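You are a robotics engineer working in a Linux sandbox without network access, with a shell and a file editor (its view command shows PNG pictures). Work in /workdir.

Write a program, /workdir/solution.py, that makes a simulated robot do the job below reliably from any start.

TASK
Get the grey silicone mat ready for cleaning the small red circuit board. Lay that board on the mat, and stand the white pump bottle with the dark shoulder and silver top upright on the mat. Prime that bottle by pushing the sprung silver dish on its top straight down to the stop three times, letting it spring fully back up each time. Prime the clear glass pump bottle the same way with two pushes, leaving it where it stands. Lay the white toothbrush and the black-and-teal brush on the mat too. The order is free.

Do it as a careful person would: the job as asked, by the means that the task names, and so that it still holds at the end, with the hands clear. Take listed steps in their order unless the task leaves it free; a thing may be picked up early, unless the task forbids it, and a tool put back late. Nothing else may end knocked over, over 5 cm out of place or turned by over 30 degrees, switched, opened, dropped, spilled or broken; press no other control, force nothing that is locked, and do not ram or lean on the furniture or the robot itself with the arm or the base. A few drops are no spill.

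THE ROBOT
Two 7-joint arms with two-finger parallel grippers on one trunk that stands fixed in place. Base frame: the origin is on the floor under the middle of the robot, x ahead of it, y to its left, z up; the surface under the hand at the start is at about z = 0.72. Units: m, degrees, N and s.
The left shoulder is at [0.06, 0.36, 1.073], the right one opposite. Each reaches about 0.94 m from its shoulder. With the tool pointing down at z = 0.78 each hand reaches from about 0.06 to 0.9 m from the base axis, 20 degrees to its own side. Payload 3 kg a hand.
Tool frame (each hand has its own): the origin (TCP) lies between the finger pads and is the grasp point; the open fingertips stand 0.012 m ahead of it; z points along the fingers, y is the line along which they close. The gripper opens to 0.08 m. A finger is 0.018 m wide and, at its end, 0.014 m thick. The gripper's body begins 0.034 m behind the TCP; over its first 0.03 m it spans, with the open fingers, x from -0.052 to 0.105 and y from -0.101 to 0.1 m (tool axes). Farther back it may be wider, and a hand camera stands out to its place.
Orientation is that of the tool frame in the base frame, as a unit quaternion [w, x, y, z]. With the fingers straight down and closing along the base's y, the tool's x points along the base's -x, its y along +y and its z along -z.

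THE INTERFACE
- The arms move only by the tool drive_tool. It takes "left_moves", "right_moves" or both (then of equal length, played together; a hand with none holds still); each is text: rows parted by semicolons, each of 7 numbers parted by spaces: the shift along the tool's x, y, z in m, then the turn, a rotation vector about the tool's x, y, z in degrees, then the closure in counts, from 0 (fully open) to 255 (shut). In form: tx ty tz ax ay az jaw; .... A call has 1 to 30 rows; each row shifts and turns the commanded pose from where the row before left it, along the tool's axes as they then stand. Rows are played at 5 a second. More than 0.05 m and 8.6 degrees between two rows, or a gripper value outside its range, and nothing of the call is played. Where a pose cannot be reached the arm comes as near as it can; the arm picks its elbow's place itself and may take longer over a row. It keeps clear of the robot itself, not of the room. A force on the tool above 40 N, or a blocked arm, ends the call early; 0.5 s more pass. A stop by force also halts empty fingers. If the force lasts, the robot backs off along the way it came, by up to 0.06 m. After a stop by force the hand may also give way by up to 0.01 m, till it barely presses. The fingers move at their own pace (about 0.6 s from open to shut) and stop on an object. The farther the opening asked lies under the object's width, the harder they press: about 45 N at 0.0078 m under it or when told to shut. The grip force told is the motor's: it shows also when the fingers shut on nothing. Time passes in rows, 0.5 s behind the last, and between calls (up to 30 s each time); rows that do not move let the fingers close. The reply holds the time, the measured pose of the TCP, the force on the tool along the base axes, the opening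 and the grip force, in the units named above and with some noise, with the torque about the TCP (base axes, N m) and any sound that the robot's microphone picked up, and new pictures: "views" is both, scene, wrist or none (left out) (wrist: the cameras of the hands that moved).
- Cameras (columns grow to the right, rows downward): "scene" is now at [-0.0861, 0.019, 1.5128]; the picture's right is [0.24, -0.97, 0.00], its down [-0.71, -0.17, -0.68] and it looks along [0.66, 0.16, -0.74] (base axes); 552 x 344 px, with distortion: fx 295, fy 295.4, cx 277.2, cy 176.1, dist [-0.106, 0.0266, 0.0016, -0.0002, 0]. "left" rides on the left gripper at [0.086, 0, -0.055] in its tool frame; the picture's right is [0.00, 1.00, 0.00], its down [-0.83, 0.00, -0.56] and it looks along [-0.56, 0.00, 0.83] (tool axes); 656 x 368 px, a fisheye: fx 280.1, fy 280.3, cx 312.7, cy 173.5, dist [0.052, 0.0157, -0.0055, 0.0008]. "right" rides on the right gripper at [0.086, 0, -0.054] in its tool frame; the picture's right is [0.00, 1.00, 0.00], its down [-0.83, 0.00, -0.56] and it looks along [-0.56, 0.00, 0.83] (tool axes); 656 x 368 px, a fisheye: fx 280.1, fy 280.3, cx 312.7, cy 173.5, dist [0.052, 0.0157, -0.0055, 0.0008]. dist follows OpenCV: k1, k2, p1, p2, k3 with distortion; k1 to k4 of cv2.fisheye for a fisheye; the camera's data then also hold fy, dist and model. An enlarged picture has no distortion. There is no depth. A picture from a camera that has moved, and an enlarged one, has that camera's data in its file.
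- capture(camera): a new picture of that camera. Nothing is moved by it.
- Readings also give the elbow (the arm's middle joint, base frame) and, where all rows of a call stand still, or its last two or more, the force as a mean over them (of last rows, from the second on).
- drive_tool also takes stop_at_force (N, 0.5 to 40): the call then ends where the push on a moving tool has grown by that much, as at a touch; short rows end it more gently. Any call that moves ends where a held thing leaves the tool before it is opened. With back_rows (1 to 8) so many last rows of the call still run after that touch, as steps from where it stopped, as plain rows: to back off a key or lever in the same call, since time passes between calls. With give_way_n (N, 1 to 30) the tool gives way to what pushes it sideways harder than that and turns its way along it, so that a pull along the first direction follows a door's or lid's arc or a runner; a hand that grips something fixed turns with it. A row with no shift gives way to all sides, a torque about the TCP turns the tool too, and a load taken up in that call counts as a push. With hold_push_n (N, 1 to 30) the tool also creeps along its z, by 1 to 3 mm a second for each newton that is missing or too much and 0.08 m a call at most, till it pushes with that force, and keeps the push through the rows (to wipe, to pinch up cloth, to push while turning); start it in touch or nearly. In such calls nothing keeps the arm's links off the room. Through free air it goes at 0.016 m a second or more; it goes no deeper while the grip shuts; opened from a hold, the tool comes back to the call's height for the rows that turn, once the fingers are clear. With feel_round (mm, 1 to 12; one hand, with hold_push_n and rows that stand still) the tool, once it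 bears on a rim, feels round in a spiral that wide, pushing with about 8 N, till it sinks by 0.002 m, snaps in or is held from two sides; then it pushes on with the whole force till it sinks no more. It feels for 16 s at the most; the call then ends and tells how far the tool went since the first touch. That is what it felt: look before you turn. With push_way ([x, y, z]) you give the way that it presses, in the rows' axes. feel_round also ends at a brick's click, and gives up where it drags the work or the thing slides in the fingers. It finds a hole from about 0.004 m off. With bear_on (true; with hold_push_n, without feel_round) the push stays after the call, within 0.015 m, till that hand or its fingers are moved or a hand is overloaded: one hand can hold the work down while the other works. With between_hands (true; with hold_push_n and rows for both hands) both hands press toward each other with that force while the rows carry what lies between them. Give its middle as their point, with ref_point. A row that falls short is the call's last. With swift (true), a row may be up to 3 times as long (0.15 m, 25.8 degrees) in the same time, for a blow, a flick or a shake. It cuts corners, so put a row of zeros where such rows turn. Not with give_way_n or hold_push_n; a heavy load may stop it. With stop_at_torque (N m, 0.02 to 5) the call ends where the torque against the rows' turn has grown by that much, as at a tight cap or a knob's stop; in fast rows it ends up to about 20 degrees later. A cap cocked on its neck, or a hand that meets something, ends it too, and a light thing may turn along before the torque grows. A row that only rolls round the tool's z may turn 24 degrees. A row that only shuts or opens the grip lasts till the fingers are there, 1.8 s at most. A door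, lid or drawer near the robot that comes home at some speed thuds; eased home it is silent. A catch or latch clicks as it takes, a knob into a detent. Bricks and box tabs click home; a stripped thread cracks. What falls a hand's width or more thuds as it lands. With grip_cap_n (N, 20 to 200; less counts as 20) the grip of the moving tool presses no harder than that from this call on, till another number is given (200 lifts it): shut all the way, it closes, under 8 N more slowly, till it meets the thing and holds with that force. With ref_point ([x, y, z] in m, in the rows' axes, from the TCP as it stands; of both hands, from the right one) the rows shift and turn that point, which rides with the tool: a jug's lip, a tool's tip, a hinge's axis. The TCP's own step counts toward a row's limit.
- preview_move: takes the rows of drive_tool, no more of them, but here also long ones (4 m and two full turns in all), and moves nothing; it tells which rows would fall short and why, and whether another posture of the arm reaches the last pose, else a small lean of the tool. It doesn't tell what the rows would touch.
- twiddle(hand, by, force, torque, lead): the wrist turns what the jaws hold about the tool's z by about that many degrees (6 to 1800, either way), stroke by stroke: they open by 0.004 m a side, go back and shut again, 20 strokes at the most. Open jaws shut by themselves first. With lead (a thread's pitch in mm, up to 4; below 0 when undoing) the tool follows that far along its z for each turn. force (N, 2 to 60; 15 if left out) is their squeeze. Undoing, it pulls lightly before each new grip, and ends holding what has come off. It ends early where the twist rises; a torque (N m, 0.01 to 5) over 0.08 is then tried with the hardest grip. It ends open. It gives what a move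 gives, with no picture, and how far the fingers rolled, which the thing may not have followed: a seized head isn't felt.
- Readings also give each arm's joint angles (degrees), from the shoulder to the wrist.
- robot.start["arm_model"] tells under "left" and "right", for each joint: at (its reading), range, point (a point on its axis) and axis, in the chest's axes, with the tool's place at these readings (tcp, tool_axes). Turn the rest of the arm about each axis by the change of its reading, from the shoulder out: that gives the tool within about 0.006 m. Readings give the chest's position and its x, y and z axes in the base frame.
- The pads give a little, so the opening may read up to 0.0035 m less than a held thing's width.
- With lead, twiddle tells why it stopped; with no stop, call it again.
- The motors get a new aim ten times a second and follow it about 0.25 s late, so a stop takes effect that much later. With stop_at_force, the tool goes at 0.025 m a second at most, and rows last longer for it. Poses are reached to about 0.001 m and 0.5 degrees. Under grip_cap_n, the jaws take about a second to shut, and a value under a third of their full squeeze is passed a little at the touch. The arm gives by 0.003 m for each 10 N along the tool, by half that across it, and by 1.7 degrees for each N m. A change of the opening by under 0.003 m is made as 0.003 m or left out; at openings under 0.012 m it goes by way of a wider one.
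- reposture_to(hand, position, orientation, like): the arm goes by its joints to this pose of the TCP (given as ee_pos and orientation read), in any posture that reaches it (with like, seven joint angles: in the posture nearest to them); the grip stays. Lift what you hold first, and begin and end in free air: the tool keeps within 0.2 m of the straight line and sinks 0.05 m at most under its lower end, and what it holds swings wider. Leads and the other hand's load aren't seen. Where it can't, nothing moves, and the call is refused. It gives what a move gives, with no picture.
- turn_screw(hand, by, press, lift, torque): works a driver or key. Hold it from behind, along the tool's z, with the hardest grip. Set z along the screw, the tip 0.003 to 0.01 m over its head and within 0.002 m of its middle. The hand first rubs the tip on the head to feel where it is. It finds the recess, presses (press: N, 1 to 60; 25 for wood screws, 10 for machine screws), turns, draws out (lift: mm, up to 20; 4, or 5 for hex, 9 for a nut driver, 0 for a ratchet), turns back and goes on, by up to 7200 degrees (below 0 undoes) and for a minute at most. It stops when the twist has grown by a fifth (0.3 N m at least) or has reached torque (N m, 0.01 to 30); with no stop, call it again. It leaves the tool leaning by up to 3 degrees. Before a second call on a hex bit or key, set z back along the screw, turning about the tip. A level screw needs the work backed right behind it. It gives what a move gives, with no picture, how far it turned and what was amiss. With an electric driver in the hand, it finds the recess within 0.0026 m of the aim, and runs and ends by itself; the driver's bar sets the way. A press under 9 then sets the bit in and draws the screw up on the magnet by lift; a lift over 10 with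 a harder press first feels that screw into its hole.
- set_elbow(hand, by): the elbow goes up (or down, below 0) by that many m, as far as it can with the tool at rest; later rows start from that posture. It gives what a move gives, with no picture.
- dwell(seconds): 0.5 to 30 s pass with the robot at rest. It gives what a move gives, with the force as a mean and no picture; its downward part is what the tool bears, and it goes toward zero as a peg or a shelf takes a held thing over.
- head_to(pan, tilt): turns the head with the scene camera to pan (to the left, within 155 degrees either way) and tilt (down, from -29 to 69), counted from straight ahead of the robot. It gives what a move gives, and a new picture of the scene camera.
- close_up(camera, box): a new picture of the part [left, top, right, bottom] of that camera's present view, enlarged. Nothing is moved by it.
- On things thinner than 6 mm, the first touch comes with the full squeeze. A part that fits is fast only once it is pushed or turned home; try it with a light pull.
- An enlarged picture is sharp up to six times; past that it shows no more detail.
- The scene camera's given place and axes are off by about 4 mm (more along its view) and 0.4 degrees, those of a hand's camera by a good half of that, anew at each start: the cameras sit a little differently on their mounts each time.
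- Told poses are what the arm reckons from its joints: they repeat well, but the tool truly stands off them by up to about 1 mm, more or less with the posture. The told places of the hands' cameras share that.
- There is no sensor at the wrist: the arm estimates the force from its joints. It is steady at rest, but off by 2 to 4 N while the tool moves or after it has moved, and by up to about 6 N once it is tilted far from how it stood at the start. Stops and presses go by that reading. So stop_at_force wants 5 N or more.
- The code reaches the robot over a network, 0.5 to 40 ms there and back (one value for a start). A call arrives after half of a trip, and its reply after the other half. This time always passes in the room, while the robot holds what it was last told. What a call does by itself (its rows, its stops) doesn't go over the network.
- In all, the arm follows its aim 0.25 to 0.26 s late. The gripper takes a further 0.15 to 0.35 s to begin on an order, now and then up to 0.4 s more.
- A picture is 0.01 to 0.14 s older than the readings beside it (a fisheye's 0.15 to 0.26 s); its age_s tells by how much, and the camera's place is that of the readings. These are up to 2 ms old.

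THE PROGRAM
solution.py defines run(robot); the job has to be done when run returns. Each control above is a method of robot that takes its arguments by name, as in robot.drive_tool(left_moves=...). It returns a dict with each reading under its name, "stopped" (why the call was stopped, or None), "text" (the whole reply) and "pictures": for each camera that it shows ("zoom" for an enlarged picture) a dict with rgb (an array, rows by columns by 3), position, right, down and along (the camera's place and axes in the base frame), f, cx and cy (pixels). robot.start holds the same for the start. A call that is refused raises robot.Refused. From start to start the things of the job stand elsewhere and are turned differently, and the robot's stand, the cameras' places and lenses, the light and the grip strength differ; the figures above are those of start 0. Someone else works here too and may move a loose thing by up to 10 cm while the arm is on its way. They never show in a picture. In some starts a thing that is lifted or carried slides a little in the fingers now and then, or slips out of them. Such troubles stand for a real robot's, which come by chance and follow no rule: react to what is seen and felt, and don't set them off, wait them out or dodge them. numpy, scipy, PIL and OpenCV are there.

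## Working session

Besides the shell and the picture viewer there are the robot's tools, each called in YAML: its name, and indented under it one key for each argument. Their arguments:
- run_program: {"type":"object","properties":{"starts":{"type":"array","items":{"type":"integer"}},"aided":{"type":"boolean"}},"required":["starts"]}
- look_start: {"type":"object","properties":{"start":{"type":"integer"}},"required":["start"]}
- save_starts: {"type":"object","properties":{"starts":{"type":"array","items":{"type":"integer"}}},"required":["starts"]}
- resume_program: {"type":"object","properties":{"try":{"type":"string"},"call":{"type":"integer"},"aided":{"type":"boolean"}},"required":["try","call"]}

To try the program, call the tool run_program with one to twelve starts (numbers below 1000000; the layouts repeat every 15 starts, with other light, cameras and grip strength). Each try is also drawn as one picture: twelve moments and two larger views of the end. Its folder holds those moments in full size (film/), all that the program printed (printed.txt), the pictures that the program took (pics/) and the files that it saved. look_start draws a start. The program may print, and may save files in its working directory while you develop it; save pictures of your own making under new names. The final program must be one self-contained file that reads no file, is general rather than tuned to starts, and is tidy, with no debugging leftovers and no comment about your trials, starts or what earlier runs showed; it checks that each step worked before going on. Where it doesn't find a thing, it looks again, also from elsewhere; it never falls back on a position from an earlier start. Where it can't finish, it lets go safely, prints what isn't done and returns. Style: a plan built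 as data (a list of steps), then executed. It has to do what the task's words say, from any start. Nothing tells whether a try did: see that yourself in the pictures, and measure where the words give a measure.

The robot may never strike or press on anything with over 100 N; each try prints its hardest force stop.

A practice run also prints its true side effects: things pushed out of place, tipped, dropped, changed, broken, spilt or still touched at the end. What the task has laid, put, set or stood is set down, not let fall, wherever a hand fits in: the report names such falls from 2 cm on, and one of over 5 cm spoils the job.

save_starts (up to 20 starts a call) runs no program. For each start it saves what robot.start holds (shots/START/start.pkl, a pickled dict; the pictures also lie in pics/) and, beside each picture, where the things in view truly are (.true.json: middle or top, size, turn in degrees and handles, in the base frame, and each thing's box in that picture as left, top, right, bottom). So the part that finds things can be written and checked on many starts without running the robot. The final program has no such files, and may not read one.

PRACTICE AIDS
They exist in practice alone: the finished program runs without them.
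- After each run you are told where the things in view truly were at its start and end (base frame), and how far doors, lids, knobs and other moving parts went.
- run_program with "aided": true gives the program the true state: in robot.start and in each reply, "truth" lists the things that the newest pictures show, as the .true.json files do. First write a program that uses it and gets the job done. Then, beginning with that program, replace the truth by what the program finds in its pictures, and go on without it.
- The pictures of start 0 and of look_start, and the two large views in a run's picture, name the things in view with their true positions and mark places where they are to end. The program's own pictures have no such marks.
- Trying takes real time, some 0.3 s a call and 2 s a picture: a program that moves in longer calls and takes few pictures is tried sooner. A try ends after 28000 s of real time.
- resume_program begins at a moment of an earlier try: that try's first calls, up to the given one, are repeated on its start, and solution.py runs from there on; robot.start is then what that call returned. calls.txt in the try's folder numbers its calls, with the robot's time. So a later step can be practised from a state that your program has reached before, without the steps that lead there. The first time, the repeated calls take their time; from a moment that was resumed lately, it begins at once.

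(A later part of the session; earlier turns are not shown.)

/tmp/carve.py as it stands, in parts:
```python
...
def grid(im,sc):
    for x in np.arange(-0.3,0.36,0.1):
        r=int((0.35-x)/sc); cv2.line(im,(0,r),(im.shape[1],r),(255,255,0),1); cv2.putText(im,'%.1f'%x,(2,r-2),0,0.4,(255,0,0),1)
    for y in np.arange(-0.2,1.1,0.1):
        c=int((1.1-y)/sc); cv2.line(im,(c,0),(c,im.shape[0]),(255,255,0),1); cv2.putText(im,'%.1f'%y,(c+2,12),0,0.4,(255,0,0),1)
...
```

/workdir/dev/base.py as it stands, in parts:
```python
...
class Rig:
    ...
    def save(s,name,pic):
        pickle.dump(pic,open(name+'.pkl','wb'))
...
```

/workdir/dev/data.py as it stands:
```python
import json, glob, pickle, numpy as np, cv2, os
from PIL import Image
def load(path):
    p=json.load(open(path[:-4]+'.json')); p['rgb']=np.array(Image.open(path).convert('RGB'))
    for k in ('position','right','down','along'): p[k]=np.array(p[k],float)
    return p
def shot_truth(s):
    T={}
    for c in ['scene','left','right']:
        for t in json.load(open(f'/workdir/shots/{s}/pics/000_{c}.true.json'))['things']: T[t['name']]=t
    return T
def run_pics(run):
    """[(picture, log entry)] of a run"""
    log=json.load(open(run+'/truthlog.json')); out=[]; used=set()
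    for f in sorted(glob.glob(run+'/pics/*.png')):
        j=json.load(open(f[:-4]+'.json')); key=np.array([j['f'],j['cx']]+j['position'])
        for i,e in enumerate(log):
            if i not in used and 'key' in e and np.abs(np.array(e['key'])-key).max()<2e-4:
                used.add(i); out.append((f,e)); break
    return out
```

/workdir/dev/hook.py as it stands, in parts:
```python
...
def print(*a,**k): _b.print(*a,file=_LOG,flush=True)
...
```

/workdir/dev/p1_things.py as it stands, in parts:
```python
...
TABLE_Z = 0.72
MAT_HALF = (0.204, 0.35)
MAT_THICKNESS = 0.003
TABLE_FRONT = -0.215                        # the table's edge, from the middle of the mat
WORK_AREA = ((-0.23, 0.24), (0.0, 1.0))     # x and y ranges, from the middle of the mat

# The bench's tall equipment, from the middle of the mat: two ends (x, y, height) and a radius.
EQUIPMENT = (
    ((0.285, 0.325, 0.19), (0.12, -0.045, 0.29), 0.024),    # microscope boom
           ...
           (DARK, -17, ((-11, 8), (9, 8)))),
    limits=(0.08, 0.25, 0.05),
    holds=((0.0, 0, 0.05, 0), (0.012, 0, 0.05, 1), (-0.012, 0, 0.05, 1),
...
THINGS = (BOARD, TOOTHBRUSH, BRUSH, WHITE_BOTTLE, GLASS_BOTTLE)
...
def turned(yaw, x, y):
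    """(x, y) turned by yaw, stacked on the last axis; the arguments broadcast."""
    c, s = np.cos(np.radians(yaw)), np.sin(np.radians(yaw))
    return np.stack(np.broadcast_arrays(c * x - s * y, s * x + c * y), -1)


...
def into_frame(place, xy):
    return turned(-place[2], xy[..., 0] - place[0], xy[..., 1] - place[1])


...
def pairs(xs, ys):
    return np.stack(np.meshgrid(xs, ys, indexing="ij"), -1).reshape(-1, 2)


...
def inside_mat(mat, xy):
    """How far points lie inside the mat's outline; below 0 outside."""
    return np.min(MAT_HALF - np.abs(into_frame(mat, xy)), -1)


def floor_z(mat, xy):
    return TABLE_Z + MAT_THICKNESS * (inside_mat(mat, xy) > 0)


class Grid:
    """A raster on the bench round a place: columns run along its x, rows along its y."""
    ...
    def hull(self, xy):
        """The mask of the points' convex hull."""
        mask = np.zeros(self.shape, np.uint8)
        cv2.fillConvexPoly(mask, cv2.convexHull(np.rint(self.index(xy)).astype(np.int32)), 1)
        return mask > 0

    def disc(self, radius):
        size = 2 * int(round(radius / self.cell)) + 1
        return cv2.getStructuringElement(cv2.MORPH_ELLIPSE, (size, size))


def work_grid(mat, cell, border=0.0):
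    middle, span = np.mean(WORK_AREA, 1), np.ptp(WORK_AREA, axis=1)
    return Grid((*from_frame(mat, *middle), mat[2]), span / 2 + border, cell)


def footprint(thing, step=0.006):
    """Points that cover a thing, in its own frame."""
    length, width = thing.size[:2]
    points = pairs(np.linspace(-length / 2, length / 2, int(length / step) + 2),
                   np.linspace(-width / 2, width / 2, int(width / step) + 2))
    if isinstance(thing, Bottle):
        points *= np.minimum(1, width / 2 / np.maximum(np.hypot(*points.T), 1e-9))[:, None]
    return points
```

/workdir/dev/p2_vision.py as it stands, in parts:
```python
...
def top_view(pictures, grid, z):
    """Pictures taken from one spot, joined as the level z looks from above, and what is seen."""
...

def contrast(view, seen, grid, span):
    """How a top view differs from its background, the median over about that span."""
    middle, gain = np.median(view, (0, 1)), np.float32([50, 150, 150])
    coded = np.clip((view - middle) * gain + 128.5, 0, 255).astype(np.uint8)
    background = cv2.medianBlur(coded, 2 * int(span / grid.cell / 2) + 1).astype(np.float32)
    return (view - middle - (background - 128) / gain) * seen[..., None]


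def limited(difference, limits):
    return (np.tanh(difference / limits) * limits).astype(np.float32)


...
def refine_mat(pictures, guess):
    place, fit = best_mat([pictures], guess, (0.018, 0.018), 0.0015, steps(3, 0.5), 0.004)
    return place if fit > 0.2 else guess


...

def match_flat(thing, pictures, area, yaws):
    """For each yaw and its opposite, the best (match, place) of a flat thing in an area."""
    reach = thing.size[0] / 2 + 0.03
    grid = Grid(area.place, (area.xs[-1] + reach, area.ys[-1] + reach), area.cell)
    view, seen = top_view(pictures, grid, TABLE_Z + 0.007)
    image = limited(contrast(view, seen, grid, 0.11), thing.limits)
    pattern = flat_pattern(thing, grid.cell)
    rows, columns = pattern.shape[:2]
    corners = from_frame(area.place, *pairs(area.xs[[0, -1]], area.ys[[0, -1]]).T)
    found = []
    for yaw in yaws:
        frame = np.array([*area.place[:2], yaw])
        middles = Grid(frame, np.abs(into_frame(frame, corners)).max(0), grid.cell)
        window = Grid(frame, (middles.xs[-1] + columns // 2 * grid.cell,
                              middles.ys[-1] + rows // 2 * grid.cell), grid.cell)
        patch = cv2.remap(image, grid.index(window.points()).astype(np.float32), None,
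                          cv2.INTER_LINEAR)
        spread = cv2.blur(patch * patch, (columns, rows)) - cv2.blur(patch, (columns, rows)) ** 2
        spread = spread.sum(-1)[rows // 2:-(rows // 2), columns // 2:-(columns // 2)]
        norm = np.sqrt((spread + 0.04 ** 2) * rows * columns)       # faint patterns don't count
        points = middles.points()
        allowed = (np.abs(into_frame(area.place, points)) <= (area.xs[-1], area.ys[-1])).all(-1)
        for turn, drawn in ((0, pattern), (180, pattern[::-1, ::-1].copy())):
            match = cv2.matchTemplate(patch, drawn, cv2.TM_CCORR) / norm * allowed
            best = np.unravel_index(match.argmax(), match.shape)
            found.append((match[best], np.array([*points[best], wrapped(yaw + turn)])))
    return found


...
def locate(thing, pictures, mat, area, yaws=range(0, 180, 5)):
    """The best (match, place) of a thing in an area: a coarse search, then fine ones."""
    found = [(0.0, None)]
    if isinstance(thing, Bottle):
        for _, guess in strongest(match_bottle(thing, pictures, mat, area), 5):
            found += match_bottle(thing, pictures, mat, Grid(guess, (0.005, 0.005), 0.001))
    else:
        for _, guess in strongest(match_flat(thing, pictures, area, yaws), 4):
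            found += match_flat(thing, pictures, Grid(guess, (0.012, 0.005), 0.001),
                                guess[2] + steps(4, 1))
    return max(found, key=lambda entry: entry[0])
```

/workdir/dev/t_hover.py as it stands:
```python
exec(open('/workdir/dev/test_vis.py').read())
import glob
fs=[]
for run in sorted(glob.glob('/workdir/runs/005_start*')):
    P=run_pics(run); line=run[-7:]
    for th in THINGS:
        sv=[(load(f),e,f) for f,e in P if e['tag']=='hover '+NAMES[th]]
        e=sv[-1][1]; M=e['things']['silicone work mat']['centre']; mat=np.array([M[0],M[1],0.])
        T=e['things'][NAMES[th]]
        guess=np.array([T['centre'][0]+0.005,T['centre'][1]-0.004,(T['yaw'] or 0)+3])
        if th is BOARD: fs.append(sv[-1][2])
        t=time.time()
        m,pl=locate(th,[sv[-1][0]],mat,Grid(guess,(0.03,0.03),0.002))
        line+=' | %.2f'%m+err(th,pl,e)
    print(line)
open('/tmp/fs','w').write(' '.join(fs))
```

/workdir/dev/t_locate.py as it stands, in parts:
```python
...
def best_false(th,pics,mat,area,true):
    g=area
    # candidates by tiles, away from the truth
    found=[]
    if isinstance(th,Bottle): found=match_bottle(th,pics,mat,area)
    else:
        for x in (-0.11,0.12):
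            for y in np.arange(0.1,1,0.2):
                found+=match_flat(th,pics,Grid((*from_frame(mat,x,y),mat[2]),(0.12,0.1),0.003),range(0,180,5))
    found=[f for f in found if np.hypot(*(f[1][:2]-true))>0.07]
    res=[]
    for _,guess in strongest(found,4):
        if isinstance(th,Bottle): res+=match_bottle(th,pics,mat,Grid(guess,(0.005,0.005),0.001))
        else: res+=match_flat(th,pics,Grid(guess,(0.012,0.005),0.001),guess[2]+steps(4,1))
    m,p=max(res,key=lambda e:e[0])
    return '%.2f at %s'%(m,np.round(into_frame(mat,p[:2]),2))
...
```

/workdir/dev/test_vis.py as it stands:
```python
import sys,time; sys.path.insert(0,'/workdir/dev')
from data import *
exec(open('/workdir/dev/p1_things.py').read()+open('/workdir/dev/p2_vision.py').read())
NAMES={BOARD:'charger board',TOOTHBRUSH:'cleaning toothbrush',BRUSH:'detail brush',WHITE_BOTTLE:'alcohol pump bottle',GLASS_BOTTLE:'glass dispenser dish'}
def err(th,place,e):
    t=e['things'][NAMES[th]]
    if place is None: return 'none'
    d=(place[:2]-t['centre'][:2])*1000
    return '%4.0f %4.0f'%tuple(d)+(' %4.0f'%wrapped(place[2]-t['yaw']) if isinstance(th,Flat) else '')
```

```bash
cd /workdir && cat > dev/t_layouts.py <<'EOF'
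exec(open('/workdir/dev/test_vis.py').read())
import pickle
for s in range(15):
    T=shot_truth(s); st=pickle.load(open(f'/workdir/shots/{s}/start.pkl','rb'))
    M=np.array(T['silicone work mat']['centre'][:2])
    print(s,'M',M.round(3),'scope',(M+[-0.135,-0.11]).round(2),'R',np.round(st['right_ee_pos'],2),'rel',(st['right_ee_pos'][:2]-M).round(2),'L',np.round(st['left_ee_pos'],2),(st['left_ee_pos'][:2]-M).round(2), [n for th,n in NAMES.items() if n not in T])
T=shot_truth(0); M=np.array(T['silicone work mat']['centre']); M[2]=0.72
for n,t in T.items(): print(n,(np.array(t['centre'])-M).round(3),t.get('size'))
EOF
python3 dev/t_layouts.py
```

```text
0 M [ 0.701 -0.376] scope [ 0.57 -0.49] R [ 0.61 -0.24  1.12] rel [-0.09  0.13] L [0.62 0.29 1.04] [-0.08  0.67] []
1 M [ 0.651 -0.426] scope [ 0.52 -0.54] R [ 0.46 -0.29  1.03] rel [-0.19  0.14] L [0.53 0.23 1.09] [-0.12  0.66] []
2 M [ 0.601 -0.476] scope [ 0.47 -0.59] R [ 0.48 -0.38  1.05] rel [-0.12  0.09] L [0.41 0.05 1.09] [-0.19  0.53] []
3 M [ 0.551 -0.526] scope [ 0.42 -0.64] R [ 0.52 -0.3   1.06] rel [-0.03  0.23] L [0.41 0.05 1.07] [-0.14  0.58] []
4 M [ 0.701 -0.476] scope [ 0.57 -0.59] R [ 0.54 -0.24  1.11] rel [-0.16  0.24] L [0.6  0.14 1.06] [-0.1   0.61] []
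5 M [ 0.601 -0.476] scope [ 0.47 -0.59] R [ 0.56 -0.3   1.12] rel [-0.05  0.17] L [0.52 0.13 1.11] [-0.09  0.61] []
6 M [ 0.751 -0.326] scope [ 0.62 -0.44] R [ 0.51 -0.16  1.13] rel [-0.24  0.17] L [0.55 0.3  1.06] [-0.2   0.62] []
7 M [ 0.651 -0.426] scope [ 0.52 -0.54] R [ 0.57 -0.21  1.12] rel [-0.08  0.21] L [0.6  0.26 1.1 ] [-0.05  0.69] []
8 M [ 0.651 -0.426] scope [ 0.52 -0.54] R [ 0.52 -0.23  1.03] rel [-0.13  0.19] L [0.63 0.26 1.08] [-0.03  0.69] []
9 M [ 0.451 -0.626] scope [ 0.32 -0.74] R [ 0.36 -0.45  1.03] rel [-0.09  0.17] L [ 0.54 -0.    1.05] [0.09 0.62] []
10 M [ 0.651 -0.426] scope [ 0.52 -0.54] R [ 0.5  -0.19  1.07] rel [-0.15  0.23] L [0.56 0.28 1.09] [-0.09  0.71] []
11 M [ 0.651 -0.426] scope [ 0.52 -0.54] R [ 0.5 -0.2  1.1] rel [-0.16  0.22] L [0.55 0.24 1.12] [-0.1   0.66] []
12 M [ 0.451 -0.526] scope [ 0.32 -0.64] R [ 0.41 -0.41  1.03] rel [-0.04  0.12] L [0.41 0.04 1.07] [-0.04  0.56] []
13 M [ 0.651 -0.426] scope [ 0.52 -0.54] R [ 0.58 -0.3   1.09] rel [-0.07  0.12] L [0.54 0.29 1.04] [-0.11  0.71] []
14 M [ 0.651 -0.426] scope [ 0.52 -0.54] R [ 0.59 -0.26  1.11] rel [-0.06  0.17] L [0.57 0.22 1.13] [-0.08  0.65] []
charger board [-0.079  0.448  0.008] [0.07, 0.05, 0.016]
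silicone work mat [0.    0.    0.002] [0.7, 0.408, 0.003]
alcohol pump bottle [0.048 0.517 0.046] [0.057, 0.057, 0.093]
pump bottle dish [0.048 0.517 0.115] None
glass dispenser dish [0.134 0.241 0.121] None
cleaning toothbrush [-0.149  0.791  0.007] [0.178, 0.012, 0.014]
detail brush [0.037 0.669 0.007] [0.135, 0.012, 0.014]
video cable [-0.04  -0.106  0.441] None
focus knob [-0.013 -0.085  0.273] None
video microscope [-0.13  -0.108  0.291] None
microscope head arm [ 0.022 -0.06   0.231] None
camera power lead [-0.092 -0.151  0.369] None
head lock knob [ 0.049 -0.091  0.274] None
ring light lead [-0.06  -0.068  0.182] None
zoom ring [-0.138 -0.103  0.223] None
pump bottle pump cap [0.048 0.517 0.091] [0.046, 0.046, 0.021]
```

```bash
cd /workdir && python3 - <<'EOF'
p=open('dev/p1_things.py').read()
p=p.replace("limits=(0.08, 0.25, 0.05)","limits=(0.04, 0.14, 0.03)")
p=p.replace("WORK_AREA = ((-0.23, 0.24), (0.0, 1.0))","WORK_AREA = ((-0.2, 0.24), (0.0, 1.0)) ")
p=p.replace('''def floor_z(mat, xy):''','''def inside_table(mat, xy):
    return into_frame(mat, xy)[..., 0] - TABLE_FRONT


def floor_z(mat, xy):''')
p=p.replace('''def footprint(thing, step=0.006):
    """Points that cover a thing, in its own frame."""
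    length, width = thing.size[:2]
    points = pairs(np.linspace(-length / 2, length / 2, int(length / step) + 2),
                   np.linspace(-width / 2, width / 2, int(width / step) + 2))
    if isinstance(thing, Bottle):
        points *= np.minimum(1, width / 2 / np.maximum(np.hypot(*points.T), 1e-9))[:, None]
    return points
''','''def footprint(thing, places):
    """Points that cover a thing's underside at a place, or at each of several."""
    length, width = thing.size[:2]
    points = pairs(np.linspace(-length / 2, length / 2, int(length / 0.01) + 2),
                   np.linspace(-width / 2, width / 2, int(width / 0.014) + 2))
    if isinstance(thing, Bottle):
        points *= np.minimum(1, width / 2 / np.maximum(np.hypot(*points.T), 1e-9))[:, None]
    return places[..., None, :2] + turned(places[..., 2:], *points.T)
''')
open('dev/p1_things.py','w').write(p)
p=open('dev/p2_vision.py').read()
p=p.replace('''def contrast(view, seen, grid, span):
    """How a top view differs from its background, the median over about that span."""
    middle, gain = np.median(view, (0, 1)), np.float32([50, 150, 150])
    coded = np.clip((view - middle) * gain + 128.5, 0, 255).astype(np.uint8)
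    background = cv2.medianBlur(coded, 2 * int(span / grid.cell / 2) + 1).astype(np.float32)
    return (view - middle - (background - 128) / gain) * seen[..., None]
''','''def contrast(view, grid, span):
    """How a top view differs from its background, the median over about that span."""
    middle, gain = np.median(view, (0, 1)), np.float32([80, 150, 150])
    coded = np.clip((view - middle) * gain + 128.5, 0, 255).astype(np.uint8)
    background = cv2.medianBlur(coded, 2 * int(span / grid.cell / 2) + 1).astype(np.float32)
    return view - middle - (background - 128) / gain
''')
p=p.replace("def match_flat(thing, pictures, area, yaws):","def match_flat(thing, pictures, mat, area, yaws):")
p=p.replace('''    image = limited(contrast(view, seen, grid, 0.11), thing.limits)
''','''    seen &= inside_table(mat, grid.points()) > 0.008
    image = limited(contrast(view, grid, 0.11), thing.limits) * seen[..., None]
''')
p=p.replace("np.sqrt((spread + 0.04 ** 2) * rows * columns)       # faint patterns don't count","np.sqrt((spread + faint) * rows * columns)")
p=p.replace('''    found = []
    for yaw in yaws:''','''    faint = (0.1 * max(thing.limits)) ** 2      # patterns this faint match only in part
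    found = []
    for yaw in yaws:''')
p=p.replace("match_flat(thing, pictures, area, yaws), 4)","match_flat(thing, pictures, mat, area, yaws), 4)")
p=p.replace("match_flat(thing, pictures, Grid(guess","match_flat(thing, pictures, mat, Grid(guess")
p+='''

def find_clutter(pictures, mat, places, grid):
    """The height to allow for other things that lie about, and where that can be told."""
    view, seen = top_view(pictures, grid, TABLE_Z + MAT_THICKNESS)
    points, eye = grid.points(), pictures[0]["position"]
    hidden = inside_table(mat, points) < 0.005
    for thing, place in places.items():
        base = footprint(thing, place)
        rise = thing.size[2] / (eye[2] - TABLE_Z - thing.size[2])
        hidden |= grid.hull(np.concatenate([base, base + (base - eye[:2]) * rise]))
    seen &= cv2.dilate(hidden.astype(np.uint8), grid.disc(0.01)) == 0
    from_corner = np.linalg.norm(MAT_HALF - np.abs(into_frame(mat, points)), axis=-1)
    plain = seen & (np.abs(inside_mat(mat, points)) > 0.007) & (from_corner > 0.03)
    bodies = (np.linalg.norm(contrast(view, grid, 0.06), axis=-1) > 0.17) & plain
    bodies = cv2.morphologyEx(bodies.astype(np.uint8), cv2.MORPH_OPEN, grid.disc(0.002))
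    bodies = cv2.morphologyEx(bodies, cv2.MORPH_CLOSE, grid.disc(0.012))
    lines = (np.abs(contrast(view, grid, 0.007)[..., 0]) > 0.04) & plain
    _, label, sizes, _ = cv2.connectedComponentsWithStats(
        cv2.dilate(lines.astype(np.uint8), grid.disc(0.002)))
    lines = (label > 0) & (sizes[label, 2:4].max(-1) * grid.cell > 0.03)
    return np.maximum(bodies * CLUTTER_HEIGHT, lines * WIRE_HEIGHT), seen
'''
open('dev/p2_vision.py','w').write(p)
p=open('dev/p1_things.py').read()
p=p.replace("\n# The bench's tall","CLUTTER_HEIGHT, WIRE_HEIGHT = 0.028, 0.006  # allowed for other things that are seen lying about\n\n# The bench's tall")
open('dev/p1_things.py','w').write(p)
EOF
sed -i 's/match_flat(th,pics,/match_flat(th,pics,mat,/g' dev/t_locate.py
cat > dev/t_clutter.py <<'EOF'
exec(open('/workdir/dev/test_vis.py').read())
import glob
out=[]
for run in sorted(glob.glob('/workdir/runs/005_start*')):
    P=run_pics(run)
    sv=[(load(f),e) for f,e in P if e['tag']=='survey']
    e=sv[-1][1]; M=e['things']['silicone work mat']['centre']
    pics=[p for p,_ in sv][1:]
    mat=refine_mat(pics,np.array([M[0],M[1],0.]))
    places={th:locate(th,pics,mat,Grid((*e['things'][NAMES[th]]['centre'][:2],0),(0.02,0.02),0.003))[1] for th in THINGS}
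    g=work_grid(mat,0.001); t=time.time()
    h,seen=find_clutter(pics,mat,places,g); print(time.time()-t)
    v,_=top_view(pics,g,TABLE_Z+0.003)
    l=v[...,0]; rg=v[...,1]; by=v[...,2]
    m=l-by/3; r=m+rg/2; gg=m-rg/2; b=m+by
    im=np.clip(np.exp(np.stack([r,gg,b],-1))-10,0,255)
    im[h>0.02]=im[h>0.02]*0.5+[127,0,0]; k=(h>0)&(h<0.02); im[k]=im[k]*0.5+[127,127,0]; im[~seen]=im[~seen]*0.7+[0,0,76]
    out.append(cv2.resize(np.rot90(im.astype(np.uint8)[::-1],1),None,fx=0.7,fy=0.7,interpolation=cv2.INTER_AREA))
Image.fromarray(np.concatenate([np.concatenate(out[i:i+2],1) for i in range(0,8,2)],0)).save('/tmp/top.png')
EOF
python3 dev/t_clutter.py; python3 dev/t_hover.py; python3 dev/t_locate.py | grep -v bottle
```

```text
0.40184640884399414
0.3586416244506836
0.33243370056152344
0.3499031066894531
0.38239455223083496
0.3374059200286865
0.3838932514190674
0.37286972999572754
_start1 | 0.78  -2    0    1 | 0.77  -1    2    0 | 0.88  -2    1   -1 | 0.70  -4   -1 | 0.61   2   -1
start12 | 0.80   3    4    0 | 0.76  -0    0    0 | 0.87  -1    1    0 | 0.67  -1    1 | 0.62   7   -1
start13 | 0.64   6   -5    0 | 0.71   2   -3    0 | 0.87   4   -0    0 | 0.68   4    0 | 0.59   3   -3
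_start2 | 0.72   1    0    0 | 0.70  -1   -0   -1 | 0.87   0   -1    0 | 0.64  -2   -1 | 0.63   1    2
_start4 | 0.58   1   -0    0 | 0.73  -2   -2    0 | 0.87  -1   -1    0 | 0.72  -1   -0 | 0.58   4    1
_start5 | 0.87   3    3    1 | 0.70  -1   -4    0 | 0.88   3   -0    0 | 0.72   4   -1 | 0.62   4    2
_start6 | 0.75   4   -1   -1 | 0.74   4    2    0 | 0.89   4   -2    0 | 0.68   3    2 | 0.56   1    3
_start8 | 0.80   1   -2    1 | 0.75   4    2    1 | 0.87   4    3    0 | 0.66   6   -1 | 0.64   5    2
5_start1 mat err [-6.4 -0.1] -0.55
   red circuit board      0.88   -3   -1    1    false 0.42 at [0.09 0.86]
   white toothbrush       0.71   -3   -1    0    false 0.48 at [-0.21  0.21]
   black-and-teal brush   0.83   -3   -3   -1    false 0.31 at [-0.04  0.01]
_start12 mat err [-4.9  0. ] -0.62
   red circuit board      0.80   -1    0    0    false 0.42 at [0.09 0.86]
   white toothbrush       0.79   -1    1    0    false 0.37 at [-0.21  0.16]
   black-and-teal brush   0.88   -1   -0   -1    false 0.31 at [-0.04  0.01]
_start13 mat err [3.  0.6] -0.18
   red circuit board      0.58    6   -2    2    false 0.41 at [0.2  0.62]
   white toothbrush       0.78    3    0    0    false 0.43 at [-0.2   0.22]
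   black-and-teal brush   0.79    3   -1    0    false 0.32 at [-0.04  0.01]
5_start2 mat err [-3.  -2.8] -0.3
   red circuit board      0.81   -1   -4   -2    false 0.43 at [0.09 0.86]
   white toothbrush       0.76   -3   -0    0    false 0.35 at [0.08 0.96]
   black-and-teal brush   0.86   -0   -3    0    false 0.31 at [-0.04  0.01]
5_start4 mat err [-1.5  0.6] -0.55
   red circuit board      0.85    2   -1    0    false 0.41 at [0.09 0.86]
   white toothbrush       0.82    0   -2    0    false 0.37 at [-0.2   0.14]
   black-and-teal brush   0.84   -0   -3    1    false 0.32 at [-0.05  0.01]
5_start5 mat err [0.2 0.6] -0.55
   red circuit board      0.80    2   -3    1    false 0.41 at [0.09 0.86]
   white toothbrush       0.73    4   -2    0    false 0.36 at [-0.2   0.16]
   black-and-teal brush   0.82    3   -4    0    false 0.31 at [-0.05  0.01]
5_start6 mat err [ 2.5 -1.5] -0.47
   red circuit board      0.82    4   -1   -1    false 0.42 at [0.09 0.86]
   white toothbrush       0.61    6   -1    0    false 0.33 at [-0.2   0.34]
   black-and-teal brush   0.86    4   -2    0    false 0.31 at [-0.04  0.01]
5_start8 mat err [2.4 2.5] -0.1
   red circuit board      0.74    3    1    1    false 0.42 at [0.09 0.86]
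   white toothbrush       0.77    4    0    1    false 0.52 at [-0.2   0.19]
   black-and-teal brush   0.79    2   -2    0    false 0.32 at [-0.04  0.01]
```

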